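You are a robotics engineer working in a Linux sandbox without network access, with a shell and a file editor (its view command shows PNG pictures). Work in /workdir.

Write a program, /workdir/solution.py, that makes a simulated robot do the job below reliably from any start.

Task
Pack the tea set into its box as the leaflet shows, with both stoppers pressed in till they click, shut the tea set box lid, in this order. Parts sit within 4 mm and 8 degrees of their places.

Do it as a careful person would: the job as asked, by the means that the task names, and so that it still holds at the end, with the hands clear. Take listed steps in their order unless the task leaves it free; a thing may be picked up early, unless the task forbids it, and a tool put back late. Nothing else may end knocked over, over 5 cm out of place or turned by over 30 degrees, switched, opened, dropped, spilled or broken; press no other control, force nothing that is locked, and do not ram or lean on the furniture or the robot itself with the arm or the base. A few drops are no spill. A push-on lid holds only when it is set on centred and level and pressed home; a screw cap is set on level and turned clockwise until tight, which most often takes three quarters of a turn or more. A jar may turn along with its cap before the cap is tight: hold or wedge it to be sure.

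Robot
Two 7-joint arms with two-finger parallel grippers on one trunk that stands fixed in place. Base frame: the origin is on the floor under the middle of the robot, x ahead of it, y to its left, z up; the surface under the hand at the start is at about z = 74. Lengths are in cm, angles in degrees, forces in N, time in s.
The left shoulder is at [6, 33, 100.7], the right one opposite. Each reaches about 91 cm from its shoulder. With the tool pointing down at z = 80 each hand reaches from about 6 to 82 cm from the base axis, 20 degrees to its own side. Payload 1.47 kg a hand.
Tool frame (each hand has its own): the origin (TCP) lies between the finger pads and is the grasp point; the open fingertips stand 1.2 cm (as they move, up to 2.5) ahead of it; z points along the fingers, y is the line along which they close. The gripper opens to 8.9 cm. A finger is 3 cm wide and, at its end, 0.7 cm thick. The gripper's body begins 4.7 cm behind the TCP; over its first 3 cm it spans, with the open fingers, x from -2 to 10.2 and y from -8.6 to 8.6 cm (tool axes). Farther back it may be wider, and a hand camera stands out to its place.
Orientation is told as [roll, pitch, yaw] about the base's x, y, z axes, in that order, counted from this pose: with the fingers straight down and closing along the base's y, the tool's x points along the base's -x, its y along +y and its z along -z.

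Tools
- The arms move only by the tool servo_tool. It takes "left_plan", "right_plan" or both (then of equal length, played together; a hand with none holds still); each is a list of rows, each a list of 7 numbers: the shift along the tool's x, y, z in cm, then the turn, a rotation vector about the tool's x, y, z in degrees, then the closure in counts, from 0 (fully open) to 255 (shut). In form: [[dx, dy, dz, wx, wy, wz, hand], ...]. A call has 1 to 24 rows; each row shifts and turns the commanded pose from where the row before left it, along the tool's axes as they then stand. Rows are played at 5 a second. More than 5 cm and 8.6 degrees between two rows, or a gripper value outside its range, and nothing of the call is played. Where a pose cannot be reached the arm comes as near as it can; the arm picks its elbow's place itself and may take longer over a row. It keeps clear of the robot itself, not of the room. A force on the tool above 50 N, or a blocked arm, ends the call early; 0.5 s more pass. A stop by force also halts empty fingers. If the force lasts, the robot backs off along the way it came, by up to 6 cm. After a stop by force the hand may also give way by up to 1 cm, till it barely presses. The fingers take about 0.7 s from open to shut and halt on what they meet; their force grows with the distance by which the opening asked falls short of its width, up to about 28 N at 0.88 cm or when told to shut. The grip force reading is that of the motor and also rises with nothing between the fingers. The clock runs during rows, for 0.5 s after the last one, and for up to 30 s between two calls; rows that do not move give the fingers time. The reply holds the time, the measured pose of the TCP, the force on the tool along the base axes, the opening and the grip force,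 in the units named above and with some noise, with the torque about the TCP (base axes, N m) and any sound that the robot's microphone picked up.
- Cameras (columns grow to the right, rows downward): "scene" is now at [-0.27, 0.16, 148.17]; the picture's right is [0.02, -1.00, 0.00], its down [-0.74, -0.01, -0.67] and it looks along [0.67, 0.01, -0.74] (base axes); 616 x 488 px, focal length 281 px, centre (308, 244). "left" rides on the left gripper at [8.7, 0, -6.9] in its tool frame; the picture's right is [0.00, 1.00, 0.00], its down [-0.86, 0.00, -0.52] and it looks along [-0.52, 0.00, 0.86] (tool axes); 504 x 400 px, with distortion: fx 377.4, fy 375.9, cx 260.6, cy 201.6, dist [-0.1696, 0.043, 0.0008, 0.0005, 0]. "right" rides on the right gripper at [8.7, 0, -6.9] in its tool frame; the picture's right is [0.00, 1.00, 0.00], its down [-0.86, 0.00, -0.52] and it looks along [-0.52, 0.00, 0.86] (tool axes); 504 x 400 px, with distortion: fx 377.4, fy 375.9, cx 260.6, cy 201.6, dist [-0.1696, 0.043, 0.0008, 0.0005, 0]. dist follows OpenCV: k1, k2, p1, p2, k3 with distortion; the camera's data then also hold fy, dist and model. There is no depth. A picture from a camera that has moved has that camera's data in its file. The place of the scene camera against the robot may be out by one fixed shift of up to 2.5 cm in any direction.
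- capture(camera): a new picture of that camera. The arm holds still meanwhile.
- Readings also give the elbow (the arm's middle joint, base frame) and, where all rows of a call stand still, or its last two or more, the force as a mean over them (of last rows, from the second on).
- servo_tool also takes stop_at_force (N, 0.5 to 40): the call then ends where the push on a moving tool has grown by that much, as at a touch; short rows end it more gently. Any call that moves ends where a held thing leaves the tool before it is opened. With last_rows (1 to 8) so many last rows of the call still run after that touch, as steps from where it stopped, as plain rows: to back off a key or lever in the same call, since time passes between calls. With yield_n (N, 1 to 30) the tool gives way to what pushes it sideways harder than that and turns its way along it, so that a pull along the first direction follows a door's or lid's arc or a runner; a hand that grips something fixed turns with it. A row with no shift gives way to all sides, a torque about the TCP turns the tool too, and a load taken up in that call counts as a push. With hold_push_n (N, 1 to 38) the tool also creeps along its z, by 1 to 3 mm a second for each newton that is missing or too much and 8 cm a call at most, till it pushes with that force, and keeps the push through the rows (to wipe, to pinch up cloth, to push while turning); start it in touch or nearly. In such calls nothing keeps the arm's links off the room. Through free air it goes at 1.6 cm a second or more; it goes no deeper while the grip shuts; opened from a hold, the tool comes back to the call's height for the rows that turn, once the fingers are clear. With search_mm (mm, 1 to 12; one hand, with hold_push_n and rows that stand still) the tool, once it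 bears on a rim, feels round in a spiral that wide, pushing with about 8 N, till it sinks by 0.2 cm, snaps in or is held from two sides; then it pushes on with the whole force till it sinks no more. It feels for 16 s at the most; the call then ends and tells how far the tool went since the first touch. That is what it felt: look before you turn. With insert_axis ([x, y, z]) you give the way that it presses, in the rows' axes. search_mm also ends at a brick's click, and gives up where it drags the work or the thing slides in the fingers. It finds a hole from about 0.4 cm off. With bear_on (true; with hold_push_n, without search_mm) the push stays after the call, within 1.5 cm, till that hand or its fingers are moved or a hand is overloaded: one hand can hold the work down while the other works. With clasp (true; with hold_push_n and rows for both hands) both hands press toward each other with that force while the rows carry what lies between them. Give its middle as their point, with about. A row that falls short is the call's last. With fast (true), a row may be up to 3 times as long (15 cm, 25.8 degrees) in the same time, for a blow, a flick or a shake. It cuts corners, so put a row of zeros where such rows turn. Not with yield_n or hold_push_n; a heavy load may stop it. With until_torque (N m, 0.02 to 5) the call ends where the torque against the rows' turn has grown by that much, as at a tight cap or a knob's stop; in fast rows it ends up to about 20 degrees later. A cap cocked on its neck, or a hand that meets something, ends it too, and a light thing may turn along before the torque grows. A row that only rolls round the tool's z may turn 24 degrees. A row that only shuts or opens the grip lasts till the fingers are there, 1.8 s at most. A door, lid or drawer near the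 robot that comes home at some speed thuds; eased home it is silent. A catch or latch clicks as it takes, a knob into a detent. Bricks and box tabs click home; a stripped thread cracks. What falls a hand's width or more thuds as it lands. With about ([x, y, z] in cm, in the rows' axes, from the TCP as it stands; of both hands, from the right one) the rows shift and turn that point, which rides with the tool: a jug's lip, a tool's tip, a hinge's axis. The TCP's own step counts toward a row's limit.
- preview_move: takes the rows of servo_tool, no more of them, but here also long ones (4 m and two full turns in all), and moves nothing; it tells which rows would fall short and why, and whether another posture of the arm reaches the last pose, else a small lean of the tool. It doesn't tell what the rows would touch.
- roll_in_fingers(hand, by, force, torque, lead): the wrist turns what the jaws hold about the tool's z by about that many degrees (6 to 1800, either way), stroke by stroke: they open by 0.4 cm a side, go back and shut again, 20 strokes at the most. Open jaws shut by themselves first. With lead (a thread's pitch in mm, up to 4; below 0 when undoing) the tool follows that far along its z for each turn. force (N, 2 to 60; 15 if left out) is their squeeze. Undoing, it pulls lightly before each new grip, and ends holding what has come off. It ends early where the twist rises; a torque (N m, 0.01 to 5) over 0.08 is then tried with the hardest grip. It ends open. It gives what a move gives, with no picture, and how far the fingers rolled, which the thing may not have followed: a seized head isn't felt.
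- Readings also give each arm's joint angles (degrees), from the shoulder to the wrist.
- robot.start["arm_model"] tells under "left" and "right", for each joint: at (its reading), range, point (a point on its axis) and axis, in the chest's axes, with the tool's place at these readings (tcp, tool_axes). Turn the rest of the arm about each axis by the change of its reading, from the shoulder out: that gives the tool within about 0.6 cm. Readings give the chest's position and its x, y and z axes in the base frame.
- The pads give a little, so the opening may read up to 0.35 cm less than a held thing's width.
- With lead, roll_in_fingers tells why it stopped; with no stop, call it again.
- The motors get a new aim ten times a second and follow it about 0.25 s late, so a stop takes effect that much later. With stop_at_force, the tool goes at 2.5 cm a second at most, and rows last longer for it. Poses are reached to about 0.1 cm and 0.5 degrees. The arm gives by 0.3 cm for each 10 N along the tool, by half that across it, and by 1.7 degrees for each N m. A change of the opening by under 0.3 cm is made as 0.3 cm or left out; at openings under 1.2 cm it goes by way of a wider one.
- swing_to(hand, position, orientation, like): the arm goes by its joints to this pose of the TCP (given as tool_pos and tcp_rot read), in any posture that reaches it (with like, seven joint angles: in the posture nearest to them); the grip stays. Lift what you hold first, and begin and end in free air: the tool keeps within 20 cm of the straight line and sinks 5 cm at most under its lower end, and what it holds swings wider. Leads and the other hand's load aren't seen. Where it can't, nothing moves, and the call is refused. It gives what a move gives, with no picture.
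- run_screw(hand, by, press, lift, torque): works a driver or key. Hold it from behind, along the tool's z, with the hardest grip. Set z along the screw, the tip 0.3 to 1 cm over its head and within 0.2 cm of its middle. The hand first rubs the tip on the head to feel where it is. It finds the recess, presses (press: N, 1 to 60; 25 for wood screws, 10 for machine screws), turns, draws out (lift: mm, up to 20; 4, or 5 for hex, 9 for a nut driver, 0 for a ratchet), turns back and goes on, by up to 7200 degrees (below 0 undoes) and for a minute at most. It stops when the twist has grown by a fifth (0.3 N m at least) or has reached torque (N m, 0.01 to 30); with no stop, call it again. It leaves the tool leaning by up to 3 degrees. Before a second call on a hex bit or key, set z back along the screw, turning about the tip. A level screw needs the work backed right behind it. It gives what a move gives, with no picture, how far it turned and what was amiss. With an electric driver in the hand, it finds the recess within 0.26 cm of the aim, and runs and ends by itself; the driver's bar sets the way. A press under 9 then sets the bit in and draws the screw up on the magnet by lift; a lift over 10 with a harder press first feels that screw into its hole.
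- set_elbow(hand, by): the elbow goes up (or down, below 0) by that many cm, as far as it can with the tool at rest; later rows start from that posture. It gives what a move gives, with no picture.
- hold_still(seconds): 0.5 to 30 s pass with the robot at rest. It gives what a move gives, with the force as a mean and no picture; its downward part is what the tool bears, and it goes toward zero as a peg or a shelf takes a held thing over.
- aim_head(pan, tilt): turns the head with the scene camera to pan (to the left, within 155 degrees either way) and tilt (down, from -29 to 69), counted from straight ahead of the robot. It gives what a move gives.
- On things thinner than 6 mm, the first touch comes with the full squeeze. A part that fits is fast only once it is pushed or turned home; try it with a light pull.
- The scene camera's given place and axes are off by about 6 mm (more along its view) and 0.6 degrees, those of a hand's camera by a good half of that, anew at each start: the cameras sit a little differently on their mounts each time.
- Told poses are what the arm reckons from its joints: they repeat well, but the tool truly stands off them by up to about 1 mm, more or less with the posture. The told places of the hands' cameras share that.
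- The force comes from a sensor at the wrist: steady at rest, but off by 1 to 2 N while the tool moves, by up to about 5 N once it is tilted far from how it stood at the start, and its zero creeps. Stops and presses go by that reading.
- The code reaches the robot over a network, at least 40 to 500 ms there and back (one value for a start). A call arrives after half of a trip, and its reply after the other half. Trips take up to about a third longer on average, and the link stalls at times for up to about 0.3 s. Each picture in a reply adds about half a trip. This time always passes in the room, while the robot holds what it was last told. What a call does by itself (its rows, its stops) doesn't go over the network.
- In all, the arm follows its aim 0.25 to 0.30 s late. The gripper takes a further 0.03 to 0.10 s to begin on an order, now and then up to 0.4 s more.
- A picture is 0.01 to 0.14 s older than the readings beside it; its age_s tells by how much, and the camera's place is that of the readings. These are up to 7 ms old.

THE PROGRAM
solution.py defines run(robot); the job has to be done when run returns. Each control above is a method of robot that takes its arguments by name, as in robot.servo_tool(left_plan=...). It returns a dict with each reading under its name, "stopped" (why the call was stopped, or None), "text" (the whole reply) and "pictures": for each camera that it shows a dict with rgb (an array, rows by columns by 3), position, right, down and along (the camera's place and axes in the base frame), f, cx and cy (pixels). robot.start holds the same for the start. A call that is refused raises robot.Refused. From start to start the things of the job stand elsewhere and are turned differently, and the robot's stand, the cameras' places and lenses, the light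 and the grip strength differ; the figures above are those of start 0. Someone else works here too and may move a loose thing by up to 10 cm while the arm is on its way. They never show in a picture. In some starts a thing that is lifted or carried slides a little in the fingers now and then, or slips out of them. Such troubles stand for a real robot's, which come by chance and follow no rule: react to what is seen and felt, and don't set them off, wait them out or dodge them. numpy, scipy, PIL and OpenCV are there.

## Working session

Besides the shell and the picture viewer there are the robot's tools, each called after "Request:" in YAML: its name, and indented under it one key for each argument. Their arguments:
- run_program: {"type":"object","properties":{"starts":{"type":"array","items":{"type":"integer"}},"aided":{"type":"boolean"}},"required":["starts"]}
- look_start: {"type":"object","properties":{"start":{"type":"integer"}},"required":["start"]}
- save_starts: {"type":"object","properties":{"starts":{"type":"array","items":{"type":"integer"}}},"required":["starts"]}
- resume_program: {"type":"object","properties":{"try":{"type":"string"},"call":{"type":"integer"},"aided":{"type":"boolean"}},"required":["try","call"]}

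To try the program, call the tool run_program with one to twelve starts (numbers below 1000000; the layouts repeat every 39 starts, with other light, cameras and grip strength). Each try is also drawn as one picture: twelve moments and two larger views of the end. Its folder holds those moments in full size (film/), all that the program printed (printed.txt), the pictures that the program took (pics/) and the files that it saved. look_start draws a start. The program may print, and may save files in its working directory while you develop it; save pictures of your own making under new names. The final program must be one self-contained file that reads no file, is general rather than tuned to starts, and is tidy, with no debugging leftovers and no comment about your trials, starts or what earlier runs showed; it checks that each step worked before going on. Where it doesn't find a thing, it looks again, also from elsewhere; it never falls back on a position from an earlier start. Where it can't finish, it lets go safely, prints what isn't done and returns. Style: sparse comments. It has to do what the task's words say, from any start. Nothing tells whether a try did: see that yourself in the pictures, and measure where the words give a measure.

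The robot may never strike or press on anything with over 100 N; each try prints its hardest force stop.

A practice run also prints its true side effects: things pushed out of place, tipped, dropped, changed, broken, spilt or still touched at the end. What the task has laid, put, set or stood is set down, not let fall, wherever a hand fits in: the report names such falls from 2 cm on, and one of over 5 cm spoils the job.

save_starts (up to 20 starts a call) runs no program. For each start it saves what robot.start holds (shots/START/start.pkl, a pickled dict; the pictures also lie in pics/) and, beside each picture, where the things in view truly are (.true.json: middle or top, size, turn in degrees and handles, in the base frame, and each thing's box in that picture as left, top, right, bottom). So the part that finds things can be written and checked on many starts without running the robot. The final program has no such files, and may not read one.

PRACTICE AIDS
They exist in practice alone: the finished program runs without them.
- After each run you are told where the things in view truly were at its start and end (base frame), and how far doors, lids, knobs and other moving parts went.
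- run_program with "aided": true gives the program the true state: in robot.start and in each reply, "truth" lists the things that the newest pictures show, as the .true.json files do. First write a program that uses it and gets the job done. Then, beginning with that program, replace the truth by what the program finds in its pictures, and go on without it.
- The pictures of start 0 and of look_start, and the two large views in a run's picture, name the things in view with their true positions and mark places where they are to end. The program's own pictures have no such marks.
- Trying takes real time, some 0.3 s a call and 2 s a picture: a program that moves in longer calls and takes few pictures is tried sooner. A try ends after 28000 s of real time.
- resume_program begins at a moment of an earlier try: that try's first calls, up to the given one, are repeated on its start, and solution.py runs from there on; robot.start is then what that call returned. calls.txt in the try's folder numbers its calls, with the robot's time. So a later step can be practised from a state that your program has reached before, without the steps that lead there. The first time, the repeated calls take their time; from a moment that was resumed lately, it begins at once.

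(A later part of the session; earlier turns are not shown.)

```bash
cd /workdir/dev; sh build.sh; cat > q7.py <<'EOF'
from pics import *
import re
f=lambda t:np.array([float(x) for x in t.replace(',',' ').split()])
pat=re.compile(r'(\d+) \d+ ([lr]) (\S+) \d+ \[(.*?)\] \[(.*?)\] F .* o (\S+) .* J \[(.*?)\](.*)')
def pose(m):
    T=frame(f(m[4]));T[:3,:3]=Rotation.from_euler('xyz',f(m[5]),degrees=True).as_matrix()@DOWN;return T
for d in sorted(glob.glob('/workdir/runs/0[3-6]*')):
    if not os.path.exists(d+'/trace.txt'): continue
    s=int(d.split('start')[1]);st=pickle.load(open(f'/workdir/shots/{s%39}/start.pkl','rb'));prev={};goal=None
    for l in open(d+'/trace.txt'):
        if '## reach_for' in l:
            a=re.findall(r'array\(\[(.*?)\]\)',l)
            goal=f(a[2]) if len(a)>2 else None
        m=pat.match(l)
        if not m: continue
        if 'carry>go>swing' in m[3] and 'stopped' in m[8] and m[2] in prev and goal is not None:
            ch=Chain(st,'left' if m[2]=='l' else 'right');p=prev[m[2]];A=np.radians(f(p[7])),pose(p);g=ch.unwound(shifted(goal,UP*HOVER));Bq=ch.solve(g[None])[0][0],tool_frame(g)
            q,P=ch.sweep(A,Bq);S=pose(m)
            i=norm(P[:,:3,3]-S[:3,3]).argmin();L=np.linspace(A[1][:3,3],Bq[1][:3,3],200);k=norm(L-S[:3,3]).argmin()
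            ang=np.degrees(np.arccos(np.clip(P[i,:3,2]@S[:3,2],-1,1)))
            print(d[-12:],m[1],'len %.0f'%norm(L[-1]-L[0]),'joint: share %.2f off %.1f axis %.1f'%(i/(len(P)-1),norm(P[i,:3,3]-S[:3,3]),ang),'| line: share %.2f off %.1f'%(k/199,norm(L[k]-S[:3,3])),'| yaw',f(p[5])[2],f(m[5])[2],round(wrap(g[3]+180)),'dq',np.degrees(np.radians(f(m[7]))-q[i]).round())
        prev[m[2]]=m
EOF
sed -i '1a import os' q7.py; ./py q7.py
```

```text
s/047_start5 108 len 30 joint: share 0.04 off 5.7 axis 2.8 | line: share 0.06 off 5.4 | yaw -157.7 -142.3 -122 dq [ -1. -14.  -0.  20.  -5.  -6.  17.]
048_start141 156 len 41 joint: share 1.00 off 0.1 axis 0.4 | line: share 1.00 off 0.1 | yaw -165.0 -174.6 -175 dq [-0.  0.  0. -0.  1.  0. -0.]
050_start149 151 len 28 joint: share 0.20 off 5.8 axis 0.5 | line: share 0.24 off 4.7 | yaw 140.3 128.2 120 dq [  1. -12.  -1.  12.  -0.  -1.  -7.]
052_start165 124 len 36 joint: share 0.00 off 0.1 axis 0.2 | line: share 0.00 off 0.1 | yaw -150.0 -150.0 -114 dq [0. 0. 0. 0. 0. 0. 0.]
053_start172 143 len 25 joint: share 0.17 off 16.8 axis 2.3 | line: share 0.26 off 15.9 | yaw -57.3 -74.2 -60 dq [ -8. -27.   3.  36.   3.  -5. -25.]
053_start173 65 len 25 joint: share 1.00 off 0.1 axis 0.2 | line: share 1.00 off 0.1 | yaw 165.2 -160.5 -161 dq [-1.  0.  1.  0. -0.  0.  0.]
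053_start174 141 len 30 joint: share 0.85 off 0.3 axis 0.5 | line: share 0.85 off 1.3 | yaw -164.8 -175.3 -178 dq [ 0.  0. -0. -0. -1. -0.  1.]
053_start179 407 len 53 joint: share 0.13 off 3.6 axis 3.9 | line: share 0.20 off 6.2 | yaw -162.9 -158.6 -134 dq [  3.  -0.  -4.   4.  11.   1. -10.]
058_start200 172 len 14 joint: share 0.00 off 0.2 axis 0.7 | line: share 0.01 off 0.0 | yaw 172.9 173.0 178 dq [0. 0. 0. 0. 0. 0. 0.]
```

```bash
cd /workdir; sed -n 158,215p src/f_plan.py; grep -n "sweep\|\.swing(" src/*.py dev/trace.py dev/stubs.py dev/mock.py; sed -n 1,110p src/a_models.py
```

```text
        if free(*stops):
            return stops[1:]
        lid = cuboid(lid_frame(self.world.box, self.world.angle), (-HALF_X - 5, HALF_X + 5), (-9, 2 * HALF_Y + 4), (0, LID_DEPTH))
        for count, shyness, margin in ((150, 0.1, 1.5), (300, 0.03, 1.5), (0, 0, 1.2), (300, 0, 0.8), (500, 0, 0.8)):
            states = np.vstack([self.waypoints(ends, count, arm.load is not None), *arm.trail[-12:] * (arm.load is None)])
            states = states[self.room(arm, states, arm.opening, arm.load) > needed(tool_frame(states))]
            nodes = stops + list(zip(arm.chain.solve(states)[0], tool_frame(states)) if len(states) else ())
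            joints, places = np.array([node[0] for node in nodes]), np.r_[ends, states][:, :3]
            length = np.abs(joints[:, None] - joints).max(2) + 0.02 * norm(places[:, None] - places)
            length += 20 * ~np.array([in_sight(place, places, [lid]) for place in places])
            # A load is carried low, where a slip does least harm.
            height = np.maximum(places[:, 2] - ends[0, 2] - 1, 0) * shyness * (arm.load is not None)
            if path := lazy_path(length * (1 + height[:, None] + height), lambda i, j: free(nodes[i], nodes[j]), 300 + count):
                return [nodes[k] for k in path[1:]]
        raise Mishap('no free way for the hand')

    def waypoints(self, ends, count, level):
        share = self.random.random((count, 1))
        turned = np.clip(share + self.random.normal(0, 0.6, (count, 1)), 0, 1)
        nodes = ends[0] + np.c_[share, share, share, turned, turned] * (ends[1] - ends[0])
        noise = self.random.normal(size=(count, 5)) * self.random.choice([3, 8, 18], (count, 1))
        noise[:, 2] = np.abs(noise[:, 2]) * self.random.choice([0.2, 1.3], count)
        nodes += noise * [1, 1, 1, 2, 0 if level else 1]
        near = [move for end in ends for d in (1.5, 3, 5, 9, 15, 24, 34) for move in (shifted(end, UP * d), backed_off(end, d))]
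        return np.r_[nodes[nodes[:, 0] > 24], near]

    def misgivings(self, arm, states):
        return 3 * sum(norm((states - state) * [1, 1, 1, 0.1, 0.15]) < 3.5 for other, state in self.setbacks if other is arm)

    def grips(self, arm, part, pose, may_drop):
        """For each heading and tilt: the tool state, its cost, and how far it has to stay above."""
        kind = part.kind
        options = grid(list(kind.askew), TILTS)
        states = arm.chain.unwound(grip_state(kind, pose, yaw_of(pose) + options[:, 0], options[:, 1]))
        cost, short = np.repeat([*kind.askew.values()], len(TILTS)) + 0.0, np.zeros(len(states))
        for height in (HOVER, 2.5, 1.2, 0.9, 0.6, 0.3, 0):
            alive = np.flatnonzero(np.isfinite(cost) & (short == 0))
            if len(alive):
                lifted = shifted(states[alive], UP * height)
                gap = self.room(arm, lifted, part.gape, ignore=part)
                if height < 1:
                    gap = np.minimum(gap, self.hand_room(arm, tool_frame(lifted), kind.width, None, part))
                stop = (gap <= 0.08) & (height < 1) & may_drop
                short[alive[stop]] = height + 0.3
                cost[alive] += np.where(stop | (gap > 0.08), -0.25 * np.clip(gap, 0, 1.5), np.inf)
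        wrist = norm(backed_off(states, 24.7)[:, :3] - arm.chain.shoulder)
        twist = np.abs(states[:, 3] - arm.chain.azimuth(states))
        cost += (0.025 * np.abs(options[:, 1]) + 2 * short + 0.08 * np.maximum(wrist - 58, 0)
                 + 0.02 * np.maximum(twist - 130, 0))
        cost += np.inf if part.toppled or self.world.overhung(kind, pose) else self.misgivings(arm, states)
        shape = (-1, len(TILTS))
        return states.reshape(*shape, 5), cost.reshape(shape), short.reshape(shape)

    def way(self, part, target, arms):
        """The best way to bring the part to the target pose in one grip, or None."""
        kind, ways = part.kind, []
        askew = np.array(list(kind.askew))
        mismatch = np.where(wrap(askew[:, None] - askew, kind.period or 15) == 0, 0, np.inf)
src/b_arm.py:111:    def sweep(self, a, b):
src/b_arm.py:177:        steps = list(zip(*self.chain.sweep(self.posture, posture)))
src/b_arm.py:187:                return self.swing(steps[len(steps) // 2], halvings - 1) or self.swing(posture, halvings - 1)
src/f_plan.py:152:            joints, poses = arm.chain.sweep(a, b)
src/g_job.py:33:            stopped = arm.swing((joints, pose))
src/g_job.py:98:            arm.swing(arm.posture_at(arm.home))
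dev/mock.py:46:    for a in p.arms[::-1]: a.swing(a.posture_at(a.home));a.wide_view=a.look()
"""Pack the tea set into its box as the leaflet shows, then shut the lid.

Units are cm, degrees and N. A tool state is (x, y, z, heading, tilt): the TCP, the compass
direction of the hand's camera side, and how far the fingers swing up toward that side.
"""
import copy
import itertools
from collections import Counter
from contextlib import contextmanager, suppress
from dataclasses import dataclass, field, replace

import cv2
import numpy as np
from scipy import ndimage
from scipy.optimize import minimize
from scipy.sparse.csgraph import dijkstra
from scipy.spatial.transform import Rotation

TABLE, TABLE_DEPTH = 74.0, 70.0
EDGE_DOUBT = 2.5                # by how much the head may misjudge an edge of the table
UP = np.array([0.0, 0.0, 1.0])
DOWN = np.diag([-1.0, 1.0, -1.0])
SIDES = {'left': 1, 'right': -1}
OPEN, HOVER = 8.88, 4.0
SQUEEZE, LEEWAY = 1.0, 1.2      # by how much the fingers shut past a part's width, and open beyond it


class Mishap(Exception):
    """A step did not work out."""


# ---------------------------------------------------------------- geometry

def sin(a):
    return np.sin(np.radians(a))


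def cos(a):
    return np.cos(np.radians(a))


def wrap(a, period=360):
    return (a + period / 2) % period - period / 2


def bearing(v):
    return np.degrees(np.arctan2(v[..., 1], v[..., 0]))


def norm(v):
    return np.linalg.norm(v, axis=-1)


def grid(*axes):
    return np.stack(np.meshgrid(*axes, indexing='ij'), -1).reshape(-1, len(axes)).astype(float)


def frame(position=(0, 0, 0), turn=(0, 0, 0)):
    """4x4 transform from a position and a rotation vector, or a turn about z."""
    T = np.eye(4)
    T[:3, 3] = position
    T[:3, :3] = cv2.Rodrigues(np.radians(UP * turn if np.isscalar(turn) else np.array(turn, float)))[0]
    return T


def apply(T, points):
    return np.asarray(points, float) @ np.swapaxes(T[..., :3, :3], -1, -2) + (
        T[:3, 3] if T.ndim == 2 else T[:, None, :3, 3])


def inverse(T):
    return np.linalg.inv(T)


def twist(T):
    return np.r_[T[:3, 3], Rotation.from_matrix(T[:3, :3]).as_rotvec(degrees=True)]


def yaw_of(T):
    return float(bearing(T[:2, 0]))


def lean_of(T):
    return float(np.degrees(np.arccos(np.clip(T[2, 2], -1, 1))))


def tool_frame(state):
    state = np.asarray(state, float)
    ch, sh, ct, st = cos(state[..., 3]), sin(state[..., 3]), cos(state[..., 4]), sin(state[..., 4])
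    T = np.zeros(state.shape[:-1] + (4, 4))
    T[..., :3, 0] = np.stack([ch * ct, sh * ct, st], -1)
    T[..., :3, 1] = np.stack([sh, -ch, 0 * sh], -1)
    T[..., :3, 2] = np.stack([ch * st, sh * st, -ct], -1)
    T[..., :3, 3] = state[..., :3]
    T[..., 3, 3] = 1
    return T


def shifted(state, by):
    out = np.array(state, float)
    out[..., :3] += by
    return out


def backed_off(state, distance):
    return shifted(state, -distance * tool_frame(state)[..., :3, 2])


def between(a, b, step, turn):
    """States after a up to b, no farther apart than step and turn."""
```

```bash
cd /workdir; cat > dev/c48.py <<'EOF'
from ed import *
sub(B, '''        T = tool_frame(states)
        q = self.guess(states, T)
        for _ in range(10):''', '''        T = tool_frame(states)
        return self.refine(self.guess(states, T), T)

    def refine(self, q, T):
        for _ in range(10):''')
sub(B, "            q += step * np.minimum", "            q = q + step * np.minimum")
sub(B, "    def sweep(self, a, b):\n        \"\"\"Joint angles and tool poses on a swing from one (joints, pose) to another.\"\"\"\n        count = 2 + int(norm((b[0] - a[0]) * [70, 70, 50, 55, 30, 30, 14]) / 1.5)\n",
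 "    def sweep(self, a, b, count=0):\n        \"\"\"Joint angles and tool poses on a swing from one (joints, pose) to another.\"\"\"\n        count = count or 2 + int(norm((b[0] - a[0]) * [70, 70, 50, 55, 30, 30, 14]) / 1.5)\n")
sub(B, '''        return q, poses

''', '''        return q, poses

    def legs(self, a, b):
        """Postures up to b that divide a swing so that the tool hardly sways, or None if one is out of reach."""
        q, poses = self.sweep(a, b, 5)
        up = np.linspace(a[1][2, :3], b[1][2, :3], 5)
        sway = np.degrees(np.cross(up / norm(up)[:, None], poses[:, 2, :3]))
        if norm(sway).max() < 4 or np.abs(b[0] - a[0]).max() < 0.2:
            return [b]
        middle = poses[2] @ frame(turn=sway[2])
        (joints,), (reached,) = self.refine(q[2:3], middle[None])
        reached &= np.abs(joints - q[2]).max() < 0.6 * np.abs(b[0] - a[0]).max()
        first = reached and self.legs(a, (joints, middle))
        second = first and self.legs((joints, middle), b)
        return first + second if second else None

''')
cut(F, "        def free(a, b):", "        lid = cuboid(", '''        def clear(a, b):
            joints, poses = arm.chain.sweep(a, b)
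            path = poses[:, :3, 3]
            return (norm(path - np.linspace(path[0], path[-1], len(path))).max() < 17
                    and path[:, 2].min() > min(path[0, 2], path[-1, 2]) - 4
                    and (clearance(joints, poses) > needed(poses)).all())

        def free(a, b):
            legs = arm.chain.legs(a, b)
            return legs if legs and all(map(clear, [a] + legs, legs)) else None

        if legs := free(*stops):
            return legs
''')
sub(F, "                return [nodes[k] for k in path[1:]]", "                return [leg for i, j in zip(path, path[1:]) for leg in arm.chain.legs(nodes[i], nodes[j])]")
EOF
cd dev; python3 c48.py; sh build.sh; grep -n "def lazy_path" -A24 ../src/f_plan.py; sed -n 22,48p ../src/g_job.py
cat > q6.py <<'EOF'
from replay import *
a0,P=state_at('060_start202',127);arm=a0.arms[0];w=a0.world
a1,_=state_at('060_start202',128)
legs=arm.chain.legs(arm.posture,a1.arms[0].posture)
for a,b in zip([arm.posture]+legs,legs):
    q,poses=arm.chain.sweep(a,b);print(np.degrees(b[0]).round(),b[1][:3,3].round(1),b[1][:3,2].round(2),a0.link_room(arm,q).min().round(1),a0.hand_room(arm,poses,arm.opening,None).min().round(1))
EOF
./py q6.py; cat mock.py
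```

```text
75:def lazy_path(length, passable, budget):
76-    """A short path from node 0 to node 1, for which only so many edges are tried."""
77-    length, known = length + 0.8, {}
78-    while len(known) < budget:
79-        before, path = dijkstra(length, indices=0, return_predecessors=True)[1], [1]
80-        while path[0] > 0:
81-            path.insert(0, int(before[path[0]]))
82-        if path[0] < 0:
83-            break
84-        for i, j in itertools.pairwise(path):
85-            if (i, j) not in known:
86-                known[i, j] = passable(i, j)
87-            if not known[i, j]:
88-                for node in (i, j):
89-                    longer = length[node] > 0.7 * length[i, j]
90-                    length[node, longer] += 0.05
91-                    length[longer, node] += 0.05
92-                length[i, j] = np.inf
93-                break
94-        else:
95-            return path
96-    return None
97-
98-
99-@contextmanager
    def free_arms(self):
        return [arm for arm in self.arms if arm not in self.planner.holds and arm.load is None]

    # Moving and looking

    def go(self, arm, goal, opening=None):
        opening = arm.opening if opening is None else opening
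        arm.grip(min(opening, arm.opening))
        route = self.planner.route(arm, goal)
        for _ in range(30):
            joints, pose = route.pop(0)
            stopped = arm.swing((joints, pose))
            if arm.heard('thud') and self.world.angle and not (self.planner.holds or self.world.in_doubt):
                self.world.in_doubt = True
                raise Mishap('something has fallen, perhaps the lid')
            if stopped or norm(arm.pose[:3, 3] - pose[:3, 3]) > 1.5:
                if arm.load is None or arm.holds_load():
                    arm.back_off()
                    self.world.in_doubt = not self.planner.holds
                raise Mishap(f'the {arm.side} hand did not arrive: {stopped}')
            if not route:
                return arm.grip(opening)
            if np.abs(arm.posture[0] - joints).max() > 0.3:
                route = self.planner.route(arm, goal)
        raise Mishap(f'the {arm.side} hand did not arrive')

    def park(self, arm):
# kinematic stand-in for the robot, with perfect sight: runs the job's logic on the 39 layouts
from load import *
import sol_all as S
from data import parts,STARTS,survey
import pickle,sys,time,traceback,collections
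from multiprocessing import Pool
cv2.setNumThreads(1)
NAME={'pet':'tea pet','rest':'lid rest'};K={k.name:k for k in KINDS}
class Robot:
    class Refused(Exception): pass
    def __init__(s,n):
        s.start=pickle.load(open(f'/workdir/shots/{n}/start.pkl','rb'));s.r={k:v for k,v in s.start.items() if k!='pictures'};s.calls=s.pics=0;s.n=n
        box,P=parts(n);s.box=frame([*box['centre'][:2],74],box['yaw'])
        s.parts=[[K[NAME.get(k,k)],frame([*t['centre'][:2],74],t['yaw'] if K[NAME.get(k,k)].period else 0)] for k,t in P]
        for k in (Counter(q.kind for q in SEATS)-Counter(q[0] for q in s.parts)).elements():
            free=[c for c in grid(np.arange(36,60,2),np.arange(-44,44,2),[74]) if all(norm(c-q[1][:3,3])>9 for q in s.parts) and (np.abs(apply(inverse(s.box),c))[:2]>[24,17]).any()]
            s.parts.append([k,frame(min(free,key=lambda c:norm(c-s.box[:3,3])))])
        s.held={};s.log=[]
    def put(s,h,T,q=None):
        a=s.arms[h];s.r=dict(s.r,stopped=None,text='heard: snap');s.calls+=1
        s.r[h+'_tool_pos']=T[:3,3];s.r[h+'_tcp_rot']=Rotation.from_matrix(T[:3,:3]@DOWN).as_euler('xyz',degrees=True);a.reading=s.r
        if q is None:
            q,ok=a.chain.solve(a.state[None]);q=np.degrees(q[0])
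            if not ok[0]: s.log.append('unreached %s'%a.state.round())
        s.r[h+'_joint angles']=q
        if h in s.held: s.held[h][0][1]=T@s.held[h][1]
        return s.r
    def swing_to(s,hand,position,orientation,like):
        T=frame(position);T[:3,:3]=Rotation.from_euler('xyz',orientation,degrees=True).as_matrix()@DOWN;return s.put(hand,T,like)
    def servo_tool(s,left_plan=None,right_plan=None,**k):
        h='left' if left_plan else 'right';T=s.arms[h].pose
        for row in left_plan or right_plan: T=T@frame(row[:3],row[3:6])
        o=8.88*(1-row[6]/255);was=s.r[h+'_opening'];s.r=dict(s.r)
        if h in s.held and o>was: s.held.pop(h)
        if h not in s.held and o<was:
            q=min(s.parts,key=lambda q:norm(apply(q[1],(0,0,q[0].contact))-apply(T,(0,0,1.5))))
            if norm(apply(q[1],(0,0,q[0].contact))-apply(T,(0,0,1.5)))<2.5 and o<q[0].width: s.held[h]=(q,inverse(T)@q[1])
            elif h in s.lid(): o=max(o,s.lid()[h])
        s.r[h+'_opening']=s.held[h][0][0].width if h in s.held else o
        return s.put(h,T)
    def lid(s): return {h:3.2 if abs(apply(inverse(s.box),a.pose[:3,3])[0])<3 else 0.4 for h,a in s.arms.items() if abs(abs(wrap(a.state[3]-yaw_of(s.box)))-90)<3 and not a.load and a.opening<3 and a.state[2]>77}
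    def capture(s,camera):
        s.pics+=1;T=s.arms[camera].pose@CAMERA;p=dict(s.start['pictures'][camera],position=T[:3,3],right=T[:3,0],down=T[:3,1],along=T[:3,2]);return dict(pictures={camera:p})
def prepare(p):
    R=p.robot;w=p.world;n=R.n;R.arms={a.side:a for a in p.arms}
    for a in p.arms[::-1]: a.swing(a.posture_at(a.home));a.wide_view=a.look()
    v=View(R.start['pictures']['scene'] if n not in STARTS else [o for o in survey(n)[0] if o[1]=='scene'][0][3]);B,_,_=find_box(v)
    w.box=R.box;v.pose[:2,3]+=w.box[:2,3]-B[:2,3];w.furnish(v)
    if n not in STARTS and not -50<w.leaflet[1,3]-w.box[1,3]<-32:
        f=S.find_leaflet;S.find_leaflet=lambda *a:frame((w.front+58,w.box[1,3]-43,74),-90);w.furnish(v);S.find_leaflet=f
    w.R=R;w.bare[:]=True;S.WORLD=w
def note(w,view):
    w.seen+=w.in_view(view,w.cells)
    for k,T in w.R.parts:
        if abs(T[2,3]-74)<.7 and w.in_view(view,T[None,:3,3])[0] and all(norm(q.at-T[:3,3])>2 for q in w.parts): w.parts.append(Part(k,frame([*T[:2,3],74],yaw_of(T)),trust=1))
Packer.prepare=prepare;World.note=note
exec(open('/workdir/dev/stubs.py').read())
def one(n):
    R=Robot(n);t0=time.process_time();S.print=lambda *a:R.log.append('!%d '%R.calls+' '.join(map(str,a)))
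    if 'Packer0' not in globals():
        globals()['Packer0']=1
        for nm,tag in(('stage','S'),('take_lid','L')):
            def mk(f,tag):
                def g(p,*a,**k): p.robot.log.append(tag+(':'+a[0].kind.name if tag=='S' else a[0].arm.side[0]+'%d'%a[0].angles[-1]));return f(p,*a,**k)
                return g
            setattr(Packer,nm,mk(getattr(Packer,nm),tag))
    S.print=lambda *a:(R.log.append("!%d "%R.calls+" ".join(map(str,a))),sum(l[0]=="!" for l in R.log)>3 and 1/0)
    try: S.run(R)
    except Exception: R.log.append(traceback.format_exc()[-300:] if "ZeroDiv" not in traceback.format_exc() else "ABORT")
    w=S.WORLD;left=[q.kind.name for q in SEATS if not any(k is q.kind and norm((T-w.seat_pose(q))[:3,3])<1 for k,T in R.parts)]
    log=[k+('x%d'%c if c>1 else '') for k,c in collections.Counter(R.log).items()]
    return '%d calls %d pics %d cpu %.0f lid %d %s %s'%(n,R.calls,R.pics,time.process_time()-t0,w.angle,'LEFT %s'%left if left else '',' | '.join(log)[:700])
if __name__=='__main__':
    with Pool(2) as pool:
        for r in pool.imap(one,list(map(int,sys.argv[1:])) or range(39)): print(r,flush=True)Traceback (most recent call last):
  File "/workdir/dev/q6.py", line 6, in <module>
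    q,poses=arm.chain.sweep(a,b);print(np.degrees(b[0]).round(),b[1][:3,3].round(1),b[1][:3,2].round(2),a0.link_room(arm,q).min().round(1),a0.hand_room(arm,poses,arm.opening,None).min().round(1))
                                                                                                        ^^^^^^^^^^^^
AttributeError: 'Packer' object has no attribute 'link_room'
```

```bash
cd /workdir/dev; sed -i 's/a0.link_room/a0.planner.link_room/; s/a0.hand_room/a0.planner.hand_room/' q6.py; ./py q6.py; cp mock.out mock_old.out; cat mock_old.out | cut -c1-150
```

```text
[ 54.  49.  -1.  79. -16.  18.  23.] [ 52.4 -29.4  85.3] [ 0.42 -0.41 -0.81] -2.5 3.5
[ 43.  38.   0.  97.  36.  12. -45.] [ 58.9 -14.7  85.2] [ 0.33 -0.48 -0.81] -2.8 1.7
[ 29.  31.   1. 104.  54.  26. -85.] [61.2 -3.2 85.1] [ 0.21 -0.55 -0.81] -1.9 4.5
[  16.   25.    2.  107.   50.   44. -102.] [60.5  6.2 87. ] [ 0.06 -0.59 -0.81] 1.0 5.1
0 calls 314 pics 46 cpu 40 lid 0 LEFT ['pot'] S:pot lidx2 | Lr20 | Ll0 | !314 The tea set is packed and the lid is shut.
1 calls 280 pics 45 cpu 31 lid 0 LEFT ['pot'] S:pot | Lr0 | !280 The tea set is packed and the lid is shut.
2 calls 271 pics 43 cpu 30 lid 0 LEFT ['pot'] Lr0 | !271 The tea set is packed and the lid is shut.
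3 calls 298 pics 46 cpu 27 lid 0 LEFT ['pot'] S:pitcher | S:scoop | hook r -25 | Lr92 | Ll0 | !298 The tea set is packed and the lid is shut.
4 calls 289 pics 46 cpu 30 lid 0 LEFT ['pot'] S:scoop | Lr0 | !289 The tea set is packed and the lid is shut.
5 calls 290 pics 49 cpu 34 lid 0 LEFT ['pot'] S:scoop | hook r -15 | Ll0 | !290 The tea set is packed and the lid is shut.
6 calls 326 pics 53 cpu 48 lid 0 LEFT ['pot'] S:potx2 | Lr45 | Ll0 | !326 The tea set is packed and the lid is shut.
7 calls 347 pics 52 cpu 39 lid 0 LEFT ['pot'] S:white caddy | S:white stopperx2 | Lr45 | S:cupx2 | Ll0 | !347 The tea set is packed and the lid is shu
8 calls 349 pics 51 cpu 50 lid 0 LEFT ['pot', 'cup'] S:black stopper | S:pot lidx2 | Lr20 | Lr0 | !349 The tea set is packed and the lid is shut.
9 calls 304 pics 44 cpu 34 lid 0 LEFT ['pot'] S:cupx2 | Lr45 | Ll0 | !304 The tea set is packed and the lid is shut.
10 calls 328 pics 49 cpu 46 lid 0 LEFT ['pot'] S:scoop | S:tea petx2 | Lr20 | Ll0 | !328 The tea set is packed and the lid is shut.
11 calls 285 pics 43 cpu 35 lid 0 LEFT ['pot'] Lr92 | Ll0 | !285 The tea set is packed and the lid is shut.
12 calls 311 pics 50 cpu 43 lid 0 LEFT ['pot'] S:black caddyx2 | Lr20 | Lr0 | !311 The tea set is packed and the lid is shut.
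13 calls 292 pics 54 cpu 31 lid 0 LEFT ['pot'] Ll0 | !292 The tea set is packed and the lid is shut.
14 calls 342 pics 58 cpu 50 lid 0 LEFT ['pot'] S:potx2 | Lr20 | S:scoopx3 | hook r -20 | Ll0 | !342 The tea set is packed and the lid is shut.
15 calls 368 pics 56 cpu 54 lid 0 LEFT ['pot'] S:white caddy | S:pot | S:tea petx2 | Ll60x2 | Lr45 | Ll108 | Lr0 | !368 The tea set is packed and the 
16 calls 310 pics 46 cpu 50 lid 0 LEFT ['pot'] S:pitcherx2 | Ll45 | Ll0 | unreached [36. -1. 79.  0. 40.]x2 | !310 The tea set is packed and the lid i
17 calls 265 pics 42 cpu 27 lid 0 LEFT ['pot'] Ll0 | !265 The tea set is packed and the lid is shut.
18 calls 267 pics 44 cpu 27 lid 0 LEFT ['pot'] Ll0 | !267 The tea set is packed and the lid is shut.
19 calls 354 pics 52 cpu 46 lid 0 LEFT ['pot'] S:pitcherx2 | Ll20 | S:cup | S:lid rest | Ll0 | !354 The tea set is packed and the lid is shut.
20 calls 347 pics 49 cpu 37 lid 0 LEFT ['pot'] S:pitcher | S:white stopperx2 | Ll20 | Ll0 | !347 The tea set is packed and the lid is shut.
21 calls 274 pics 42 cpu 28 lid 0 LEFT ['pot'] Ll0 | !274 The tea set is packed and the lid is shut.
22 calls 317 pics 47 cpu 45 lid 0 LEFT ['pot'] S:pot lidx2 | Lr45 | Lr0 | !317 The tea set is packed and the lid is shut.
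23 calls 332 pics 50 cpu 50 lid 0 LEFT ['pot'] S:white caddyx2 | Ll20 | S:pitcher | Ll0 | !332 The tea set is packed and the lid is shut.
24 calls 264 pics 42 cpu 28 lid 0 LEFT ['pot'] Ll0 | !264 The tea set is packed and the lid is shut.
25 calls 375 pics 55 cpu 45 lid 0 LEFT ['pot'] S:scoopx7 | Ll20 | stroke r | S:cup | Ll45 | hook r -30 | Lr0 | unreached [46.  4. 79.  0. 40.]x2 | !37
26 calls 280 pics 43 cpu 28 lid 0 LEFT ['pot'] Lr92 | Ll0 | !280 The tea set is packed and the lid is shut.
27 calls 323 pics 46 cpu 48 lid 0 LEFT ['pot'] S:pitcherx2 | Lr20 | S:cup | Ll0 | !323 The tea set is packed and the lid is shut.
28 calls 276 pics 47 cpu 30 lid 0 LEFT ['pot'] Lr0 | !276 The tea set is packed and the lid is shut.
29 calls 271 pics 42 cpu 29 lid 0 LEFT ['pot'] Ll0 | unreached [36. -1. 79.  0. 40.]x2 | !271 The tea set is packed and the lid is shut.
30 calls 273 pics 42 cpu 28 lid 0 LEFT ['pot'] Lr0 | unreached [44.  0. 79. -5. 40.]x2 | !273 The tea set is packed and the lid is shut.
31 calls 326 pics 48 cpu 43 lid 0 LEFT ['pot'] S:black stopper | S:pot lidx2 | Lr20 | Ll0 | !326 The tea set is packed and the lid is shut.
32 calls 406 pics 78 cpu 54 lid 0 LEFT ['pot'] S:pitcherx2 | Ll20 | Lr20 | S:pot lid | Ll0 | !406 The tea set is packed and the lid is shut.
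33 calls 322 pics 47 cpu 41 lid 0 LEFT ['pot'] S:strainerx2 | Ll20 | Lr0 | !322 The tea set is packed and the lid is shut.
34 calls 322 pics 46 cpu 33 lid 0 LEFT ['pot'] S:cupx2 | Lr20 | Ll0 | !322 The tea set is packed and the lid is shut.
35 calls 286 pics 45 cpu 29 lid 0 LEFT ['pot'] S:scoop | Ll0 | !286 The tea set is packed and the lid is shut.
36 calls 285 pics 47 cpu 28 lid 0 LEFT ['pot'] S:pot lid | Ll0 | !285 The tea set is packed and the lid is shut.
37 calls 287 pics 43 cpu 26 lid 0 LEFT ['pot'] S:pot lid | Lr92 | Ll0 | !287 The tea set is packed and the lid is shut.
38 calls 357 pics 53 cpu 48 lid 0 LEFT ['pot'] S:pot lidx2 | Lr20 | S:scoopx3 | Ll45 | Lr0 | !357 The tea set is packed and the lid is shut.
```

```bash
cd /workdir/dev; (./py mock.py > mock.out 2>&1 &); sh tr.sh 060_start203 405 460 200 | grep -v "agree" | head -90
```

```text
405 671 r put>align>line 4 [70.67 -7.01 82.09] [0. 0. -173.4] F [-0.6 -0.4 -0.6] o 5.09 25.0 
406 673 r put>feel_down>line 9 [70.67 -6.95 80.36] [0. 0. -173.4] F [-0.6 -0.4 -0.4] o 5.09 25.0 
 ## feel_down (None, (0.05))
407 675 r put>press_home>line 3 [70.64 -6.91 80.18] [0. 0. -173.4] F [-0.6 -0.5 -0.1] o 5.09 24.9 
408 676 r release>let_go>grip 1 [70.65 -6.91 80.2] [0. 0. -173.4] F [-0.4 -0.5 0.1] o 6.23 0.0 
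409 678 r release>let_go>line 5 [70.68 -6.85 84.3] [0. 0. -173.4] F [-0.4 -0.6 -0.5] o 6.23 0.0 
410 PIC 77 right sits_well>look>look
 ## sits_well ('cup', True, ([-0.01, 0.08, 0.07, 0.07, 0.95, 0.]), ('true', [-0.12, 0.07, 0.02], 'yaw', 0, 'tilt', 0, 'box', [0.08, -0.03]))
411 682 r travel>go>swing 0 [32.11 -7.09 85.4] [0.2 23.3 147.5] F [-0.4 0.4 -0.4] o 6.23 0.0 
412 684 r travel>go>swing 0 [26.29 12.11 88.37] [-0.1 24.1 113.9] F [-0.5 -0.4 -1.4] o 6.23 0.0 
 REFUSED swing_to it found no way there; nothing moved
413 686 r go>swing>swing 0 [33.56 15.99 85.16] [-3.9 40.8 130.5] F [-0.8 0.7 -1.1] o 6.23 0.0 
 REFUSED swing_to it found no way there; nothing moved
 REFUSED swing_to it found no way there; nothing moved
414 688 r swing>swing>swing 7 [35.4 17.17 84.48] [-3.9 45.9 135.1] F [-0.4 0.7 -0.6] o 6.23 0.0 
415 691 r swing>swing>swing 7 [36.74 18.17 83.94] [-3.6 50.4 139.1] F [-0.5 0.8 -0.4] o 6.23 0.1 
 REFUSED swing_to it found no way there; nothing moved
416 693 r swing>swing>swing 24 [36.72 18.18 83.94] [-3.6 50.4 139.1] F [-0.5 1. -0.4] o 6.23 0.1 
417 694 r swing>swing>swing 2 [36.72 18.18 83.93] [-3.6 50.4 139.1] F [-0.4 1. -0.5] o 6.23 0.1 
418 694 r swing>swing>swing 24 [36.72 18.18 83.94] [-3.6 50.4 139.1] F [-0.4 1.1 -0.5] o 6.23 0.2 
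419 695 r swing>swing>swing 24 [36.72 18.18 83.94] [-3.6 50.4 139.1] F [-0.6 1. -0.5] o 6.23 0.1 
420 697 r travel>go>back_off 4 [36.72 18.18 83.94] [-3.6 50.4 139.1] F [-0.5 1. -0.5] o 6.23 0.0 
!! Setback: the right hand did not arrive: None
421 700 r park>go>swing 24 [36.72 18.18 83.94] [-3.6 50.4 139.1] F [-0.5 0.9 -0.5] o 6.23 0.0 
422 709 r park>go>swing 24 [32.79 4.56 99.88] [-7.2 47.1 111.6] F [-0.4 0.7 -1.6] o 6.23 0.1 
423 715 r park>go>swing 24 [28.84 -2.02 106.26] [-1.3 28.1 97.] F [-0.8 -0.3 -1.6] o 6.23 0.1 
424 717 r park>go>swing 5 [28.24 -2.66 107.03] [0.1 25.2 95.8] F [-0.5 0. -1.9] o 6.23 0.1 
425 720 r park>go>swing 0 [27.08 -25.92 114.32] [0.2 19.1 167.8] F [-0.3 0.4 -0.1] o 6.23 0.1 
426 722 r park>go>swing 0 [27.99 -48.08 111.98] [-0.2 10. 170.] F [-0.6 0. -0.3] o 6.23 0.1 
427 PIC 78 scene bring_lid_to>check_box>look_from_head
 ## check_box (108, ([61.12, -0.87]), 6.544033813976472)
428 725 r travel>go>swing 0 [30.39 -35.51 109.35] [0.2 32.8 147.9] F [-0.5 0.5 -0.3] o 6.23 0.1 
429 728 r travel>go>swing 0 [26.28 12.16 88.32] [0.1 24.3 114.] F [-0.4 -0.1 -1.4] o 6.23 0.2 
 REFUSED swing_to it found no way there; nothing moved
430 730 r go>swing>swing 0 [33.57 16.02 85.17] [-3.4 41.1 130.7] F [-0.6 0.7 -1.] o 6.23 0.0 
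 REFUSED swing_to it found no way there; nothing moved
 REFUSED swing_to it found no way there; nothing moved
431 732 r swing>swing>swing 7 [35.32 17.2 84.44] [-3.7 46.3 135.4] F [-0.6 0.8 -1.] o 6.23 0.0 
432 735 r swing>swing>swing 7 [36.71 18.19 83.86] [-3. 50.4 139.7] F [-0.4 1. -0.9] o 6.23 0.0 
 REFUSED swing_to it found no way there; nothing moved
433 736 r swing>swing>swing 24 [36.7 18.19 83.86] [-3. 50.4 139.7] F [-0.4 0.8 -0.8] o 6.23 0.1 
434 737 r swing>swing>swing 2 [36.69 18.19 83.86] [-3. 50.4 139.7] F [-0.4 0.9 -0.8] o 6.23 0.1 
435 738 r swing>swing>swing 24 [36.69 18.19 83.86] [-3. 50.4 139.7] F [-0.4 1. -0.9] o 6.23 0.1 
436 739 r swing>swing>swing 24 [36.7 18.19 83.86] [-3. 50.4 139.7] F [-0.4 0.9 -0.9] o 6.23 0.0 
437 740 r travel>go>back_off 4 [36.7 18.19 83.86] [-3. 50.4 139.7] F [-0.3 0.9 -0.9] o 6.23 0.1 
!! Setback: the right hand did not arrive: None
438 747 r park>go>swing 24 [30.02 18.81 80.6] [15.5 29.5 149.2] F [-0.4 0.2 -1.8] o 6.23 0.0 
439 753 r park>go>swing 24 [26.3 26.79 86.16] [8.3 2.7 141.7] F [-0.3 -0.3 -1.2] o 6.23 0.0 
440 757 r park>go>swing 12 [26.28 31.66 92.17] [-0.1 -9.7 140.] F [-0.3 -0.3 -0.6] o 6.23 0.0 
441 759 r park>go>swing 0 [31.36 -7.31 100.93] [-0.2 -3.8 163.2] F [-0.3 -0.3 -0.8] o 6.23 0.1 
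442 762 r park>go>swing 0 [27.95 -48.02 112.04] [0. 10.2 169.8] F [0. 0.2 -0.3] o 6.23 0.0 
443 PIC 79 scene bring_lid_to>check_box>look_from_head
 ## check_box (108, ([61.12, -0.87]), 6.544033813976472)
444 765 r travel>go>swing 0 [24.64 -33.79 105.54] [0. 27.1 163.9] F [-0.2 0.5 -0.2] o 6.23 0.1 
445 768 r travel>go>swing 0 [26.22 12.22 88.29] [-0.3 24.3 114.] F [-0.3 0.2 -1.5] o 6.23 0.1 
 REFUSED swing_to it found no way there; nothing moved
446 770 r go>swing>swing 0 [33.45 16.03 85.12] [-4.2 41.2 130.5] F [-0.5 0.8 -1.1] o 6.23 0.0 
 REFUSED swing_to it found no way there; nothing moved
 REFUSED swing_to it found no way there; nothing moved
447 772 r swing>swing>swing 7 [35.21 17.25 84.45] [-4.1 46.2 135.2] F [-0.3 0.9 -1.] o 6.23 0.1 
448 776 r swing>swing>swing 8 [36.43 18.05 83.92] [-3.6 49.8 138.5] F [-0.5 1. -0.8] o 6.23 0.1 
 REFUSED swing_to it found no way there; nothing moved
449 777 r swing>swing>swing 24 [36.42 18.05 83.92] [-3.6 49.8 138.5] F [-0.6 1.2 -0.7] o 6.23 0.0 
450 778 r swing>swing>swing 5 [36.42 18.05 83.92] [-3.6 49.8 138.5] F [-0.3 1. -0.8] o 6.23 0.1 
451 779 r swing>swing>swing 24 [36.42 18.05 83.92] [-3.6 49.8 138.5] F [-0.5 1.1 -0.7] o 6.23 0.1 
452 780 r swing>swing>swing 24 [36.43 18.05 83.92] [-3.6 49.8 138.5] F [-0.5 1. -0.7] o 6.23 0.1 
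453 780 r swing>swing>swing 7 [36.42 18.05 83.92] [-3.6 49.8 138.5] F [-0.6 1.1 -0.7] o 6.23 0.1 
454 782 r travel>go>back_off 4 [36.43 18.05 83.92] [-3.6 49.8 138.5] F [-0.4 1.1 -0.7] o 6.23 0.1 
!! Setback: the right hand did not arrive: None
455 786 r park>go>swing 24 [36.42 18.05 83.92] [-3.6 49.8 138.5] F [-0.5 1.1 -0.8] o 6.23 0.1 
456 794 r park>go>swing 24 [34.68 4.15 92.34] [32.5 32.4 175.3] F [-0.5 0.7 -1.7] o 6.23 0.1 
457 800 r park>go>swing 24 [33.43 -3.16 96.07] [25.6 15.7 168.6] F [-0.5 0.3 -2.] o 6.23 0.2 
458 805 r park>go>swing 24 [31.66 -7. 100.11] [4.7 -1.3 163.5] F [-0.6 -0.3 -1.3] o 6.23 0.0 
459 807 r park>go>swing 6 [31.44 -7.4 101.] [0. -3.9 163.4] F [-0.6 -0.2 -0.8] o 6.23 0.1 
!! Setback: no free way for the hand
!! Setback: no free way for the hand
!! Setback: no free way for the hand
!! Setback: no free way for the hand
!! Setback: no free way for the hand
!! Setback: no free way for the hand
Traceback (most recent call last):
 File "solution.py", line 2493, in attempt
 step(*arguments, **options)
 ~~~~^^^^^^^^^^^^^^^^^^^^^^^
 File "solution.py", line 2385, in bring_lid_to
 self.check_box()
 ~~~~~~~~~~~~~~^^
 File "solution.py", line 2606, in w
 r = f(self, *a, **k); _say(' ##', name, show(self, a, r)); return r
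 File "solution.py", line 1990, in check_box
```

```bash
cd /workdir/dev; grep -E "^(41[1-6]|42[0-5]|43[7-9]|44[0-2]|45[5-9]) " ../runs/060_start203/trace.txt | sed -E 's/ F \[[^]]*\]//; s/ M \[[^]]*\]//; s/  +/ /g' | cut -c1-150; grep -E "## reach_for" ../runs/060_start203/trace.txt | tail -2 | cut -c1-260; grep -n "^TRUNK" -B2 -A6 ../src/*.py; grep -c REFUSED ../runs/0[56]*/trace.txt | grep -v ":0"; sed -n 48,135p ../src/g_job.py
```

```text
411 682 r reach_for>travel>go>swing 0 [32.11 -7.09 85.4 ] [ 0.2 23.3 147.5] o 6.23 0.0 J [ 50 -8 5 148 -33 44 113] 
412 684 r reach_for>travel>go>swing 0 [26.29 12.11 88.37] [ -0.1 24.1 113.9] o 6.23 0.0 J [ 72 24 1 99 -16 76 146] 
413 686 r travel>go>swing>swing 0 [33.56 15.99 85.16] [ -3.9 40.8 130.5] o 6.23 0.0 J [ 74 40 0 85 -36 80 137] 
414 688 r swing>swing>swing>swing 7 [35.4 17.17 84.48] [ -3.9 45.9 135.1] o 6.23 0.0 J [ 76 44 -1 81 -41 81 134] 
415 691 r swing>swing>swing>swing 7 [36.74 18.17 83.94] [ -3.6 50.4 139.1] o 6.23 0.1 J [ 44 62 56 74 -84 109 142] 
416 693 r swing>swing>swing>swing 24 [36.72 18.18 83.94] [ -3.6 50.4 139.1] o 6.23 0.1 J [ 44 62 56 74 -84 109 142] 
420 697 r reach_for>travel>go>back_off 4 [36.72 18.18 83.94] [ -3.6 50.4 139.1] o 6.23 0.0 J [ 44 62 56 74 -84 109 142] 
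421 700 r check_box>park>go>swing 24 [36.72 18.18 83.94] [ -3.6 50.4 139.1] o 6.23 0.0 J [ 44 62 56 74 -84 109 142] 
422 709 r check_box>park>go>swing 24 [32.79 4.56 99.88] [ -7.2 47.1 111.6] o 6.23 0.1 J [ 23 39 70 90 -58 121 158] 
423 715 r check_box>park>go>swing 24 [ 28.84 -2.02 106.26] [-1.3 28.1 97. ] o 6.23 0.1 J [-22 10 93 101 -23 105 154] 
424 717 r check_box>park>go>swing 5 [ 28.24 -2.66 107.03] [ 0.1 25.2 95.8] o 6.23 0.1 J [-32 15 104 102 -23 106 158] 
425 720 r check_box>park>go>swing 0 [ 27.08 -25.92 114.32] [ 0.2 19.1 167.8] o 6.23 0.1 J [ 33 -60 0 136 -14 91 44] 
437 740 r reach_for>travel>go>back_off 4 [36.7 18.19 83.86] [ -3. 50.4 139.7] o 6.23 0.1 J [ 44 62 56 74 -84 109 142] 
438 747 r check_box>park>go>swing 24 [30.02 18.81 80.6 ] [ 15.5 29.5 149.2] o 6.23 0.0 J [ 41 68 64 68 -70 108 135] 
439 753 r check_box>park>go>swing 24 [26.3 26.79 86.16] [ 8.3 2.7 141.7] o 6.23 0.0 J [ 37 70 76 62 -61 96 135] 
440 757 r check_box>park>go>swing 12 [26.28 31.66 92.17] [ -0.1 -9.7 140. ] o 6.23 0.0 J [ 35 69 82 61 -61 86 135] 
441 759 r check_box>park>go>swing 0 [ 31.36 -7.31 100.93] [ -0.2 -3.8 163.2] o 6.23 0.1 J [ 41 -21 2 131 4 72 58] 
442 762 r check_box>park>go>swing 0 [ 27.95 -48.02 112.04] [ 0. 10.2 169.8] o 6.23 0.0 J [-37 -48 -1 132 4 86 -27] 
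455 786 r check_box>park>go>swing 24 [36.42 18.05 83.92] [ -3.6 49.8 138.5] o 6.23 0.1 J [ 41 66 63 75 -89 113 143] 
456 794 r check_box>park>go>swing 24 [34.68 4.15 92.34] [ 32.5 32.4 175.3] o 6.23 0.1 J [ 14 53 81 99 -70 119 117] 
457 800 r check_box>park>go>swing 24 [33.43 -3.16 96.07] [ 25.6 15.7 168.6] o 6.23 0.2 J [-13 54 100 110 -58 115 113] 
458 805 r check_box>park>go>swing 24 [ 31.66 -7. 100.11] [ 4.7 -1.3 163.5] o 6.23 0.0 J [-38 70 121 123 -53 107 112] 
459 807 r check_box>park>go>swing 6 [ 31.44 -7.4 101. ] [ 0. -3.9 163.4] o 6.23 0.1 J [-41 74 124 125 -52 105 112] 
  ## reach_for ('cup', array([ 44.77, -34.14,  74.  ]), 0, 'right', array([ 44.41, -34.24,  78.47,  15.  ,  12.  ]), array([64.46, -7.73, 80.38, 21.57, 12.  ]), np.float64(0.0), ('true', [0.03, -0.06, 0.03], 'yaw', 0, 'tilt', 0, 'box', [0.1, -0.03]))
  ## reach_for ('cup', array([ 35.63, -12.94,  74.  ]), 0, 'right', array([ 35.63, -12.94,  78.21,  15.  ,   0.  ]), array([70.62, -6.93, 80.11,  6.53,  0.  ]), np.float64(0.0), ('true', [-0.03, -0.06, 0.03], 'yaw', 0, 'tilt', 0, 'box', [0.11, -0.02]))
../src/f_plan.py-5-LEANS = (0, 20, 70, 90)     # at which a toppled part is let go, the first that can be reached
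../src/f_plan.py-6-TILTS = np.array([0, 12, 24, 36, 48, 60, -12.0])
../src/f_plan.py:7:TRUNK = np.array([(x, y, z, 8) for x, y in ((6, 33), (6, -33), (2, 0)) for z in (78, 88, 98)], float)
../src/f_plan.py-8-
../src/f_plan.py-9-
../src/f_plan.py-10-def hand_balls(opening, load):
../src/f_plan.py-11-    """The hand with what it holds, and with the leeway that each of its pieces needs."""
../src/f_plan.py-12-    balls = np.r_[finger_balls(opening), BODY_BALLS]
../src/f_plan.py-13-    balls[:, 3] += np.clip(0.12 * (-1 - balls[:, 2]), 0, 1)
../runs/055_start183/trace.txt:1
../runs/057_start192/trace.txt:2
../runs/058_start179/trace.txt:2
../runs/060_start192/trace.txt:1
../runs/060_start203/trace.txt:13
    def park(self, arm):
        if arm not in self.planner.holds and norm(arm.state[:3] - arm.home[:3]) > 3:
            self.go(arm, arm.home)

    def travel(self, arm, goal, opening=None):
        for other in set(self.arms) - {arm}:
            self.park(other)
        self.go(arm, goal, opening)

    def look(self, arm):
        view = arm.look()
        view.solids = self.world.solids()
        for holder, balls in self.planner.holds.items():
            if holder is not arm:
                view.cover_balls(balls[:, :3], balls[:, 3] - 1.5)
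        self.recent = self.recent[-40:] + [view]
        return view

    def viewpoints(self, arm, targets, distance):
        """Free states, at random, from which the hand's camera looks at the targets."""
        random = self.planner.random
        states = np.c_[np.zeros((len(targets), 3)), random.uniform(-180, 180, len(targets)),
                       random.choice([0, 15, 31, 31, 45, 60, 75], len(targets))]
        camera = tool_frame(states) @ CAMERA
        states = arm.chain.unwound(shifted(states, targets - distance * camera[:, :3, 2] - camera[:, :3, 3]))
        states = states[(states[:, 2] > TABLE + 11) & (np.abs(states[:, 3] - arm.chain.azimuth(states)) < 150)]
        return states[self.planner.room(arm, states, OPEN, least=3) > 3] if len(states) else states

    def imagine(self, arm, state):
        return arm.wide_view.but(pose=tool_frame(state) @ CAMERA, solids=self.world.solids())

    def look_from_head(self):
        picture = self.robot.capture(camera='scene')['pictures']['scene']
        scene = View(picture, np.median(View(picture).tone[..., :2], (0, 1)))
        scene.pose = frame(self.head_error) @ scene.told
        return scene

    def spot_box(self):
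        """Find the open box with the head's camera, which is turned if it has to be."""
        for aim in (None, (0, 45), (25, 45), (-25, 45), (0, 30)):
            if aim:
                self.robot.aim_head(pan=aim[0], tilt=aim[1])
            scene = self.look_from_head()
            box, _, match = find_box(scene)
            if match > 0.75:
                return scene, box
        raise Mishap('the open box was not found')

    def prepare(self):
        for arm in self.arms[::-1]:
            arm.swing(arm.posture_at(arm.home))
            arm.wide_view = arm.look()
        scene, box = self.spot_box()
        self.world.box = box
        self.world.furnish(scene)
        views = []
        for arm in self.arms:
            views += self.calibrate(arm)
            self.head_error = self.world.box[:3, 3] - box[:3, 3]
            scene.pose = frame(self.head_error) @ scene.told
            self.world.furnish(scene)
        for view in views:
            view.solids = self.world.solids()
            self.world.note(view)

    def calibrate(self, arm):
        """Look at the box from several sides, to find both it and how the camera sits on the hand."""
        world, views, boxes, headings = self.world, [], [], []
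        for distance in (36, 21, 33, 21, 30, 36):
            targets = apply(world.box, self.planner.random.uniform((-9, -8, FOAM), (9, 3, FOAM), (400, 3)))
            edges = apply(world.box, BOX_EDGES[::8, 0])

            def merit(state):
                new = min((abs(wrap(state[3] - other)) for other in headings), default=0)
                return np.sqrt(self.imagine(arm, state).shows(edges).mean()) * (60 + new) - 0.3 * abs(state[4] - 20)

            state = max(self.viewpoints(arm, targets, distance), key=merit, default=None)
            if state is None:
                continue
            self.travel(arm, state, OPEN)
            view = self.look(arm)
            view.solids = view.solids[1:]
            box, agree = find_pockets(view, world.box, 1.2 if views else 4.5)
            if agree > 0.4:
                world.box = box
                views.append(view)
                boxes.append(box)
                headings.append(state[3])
```

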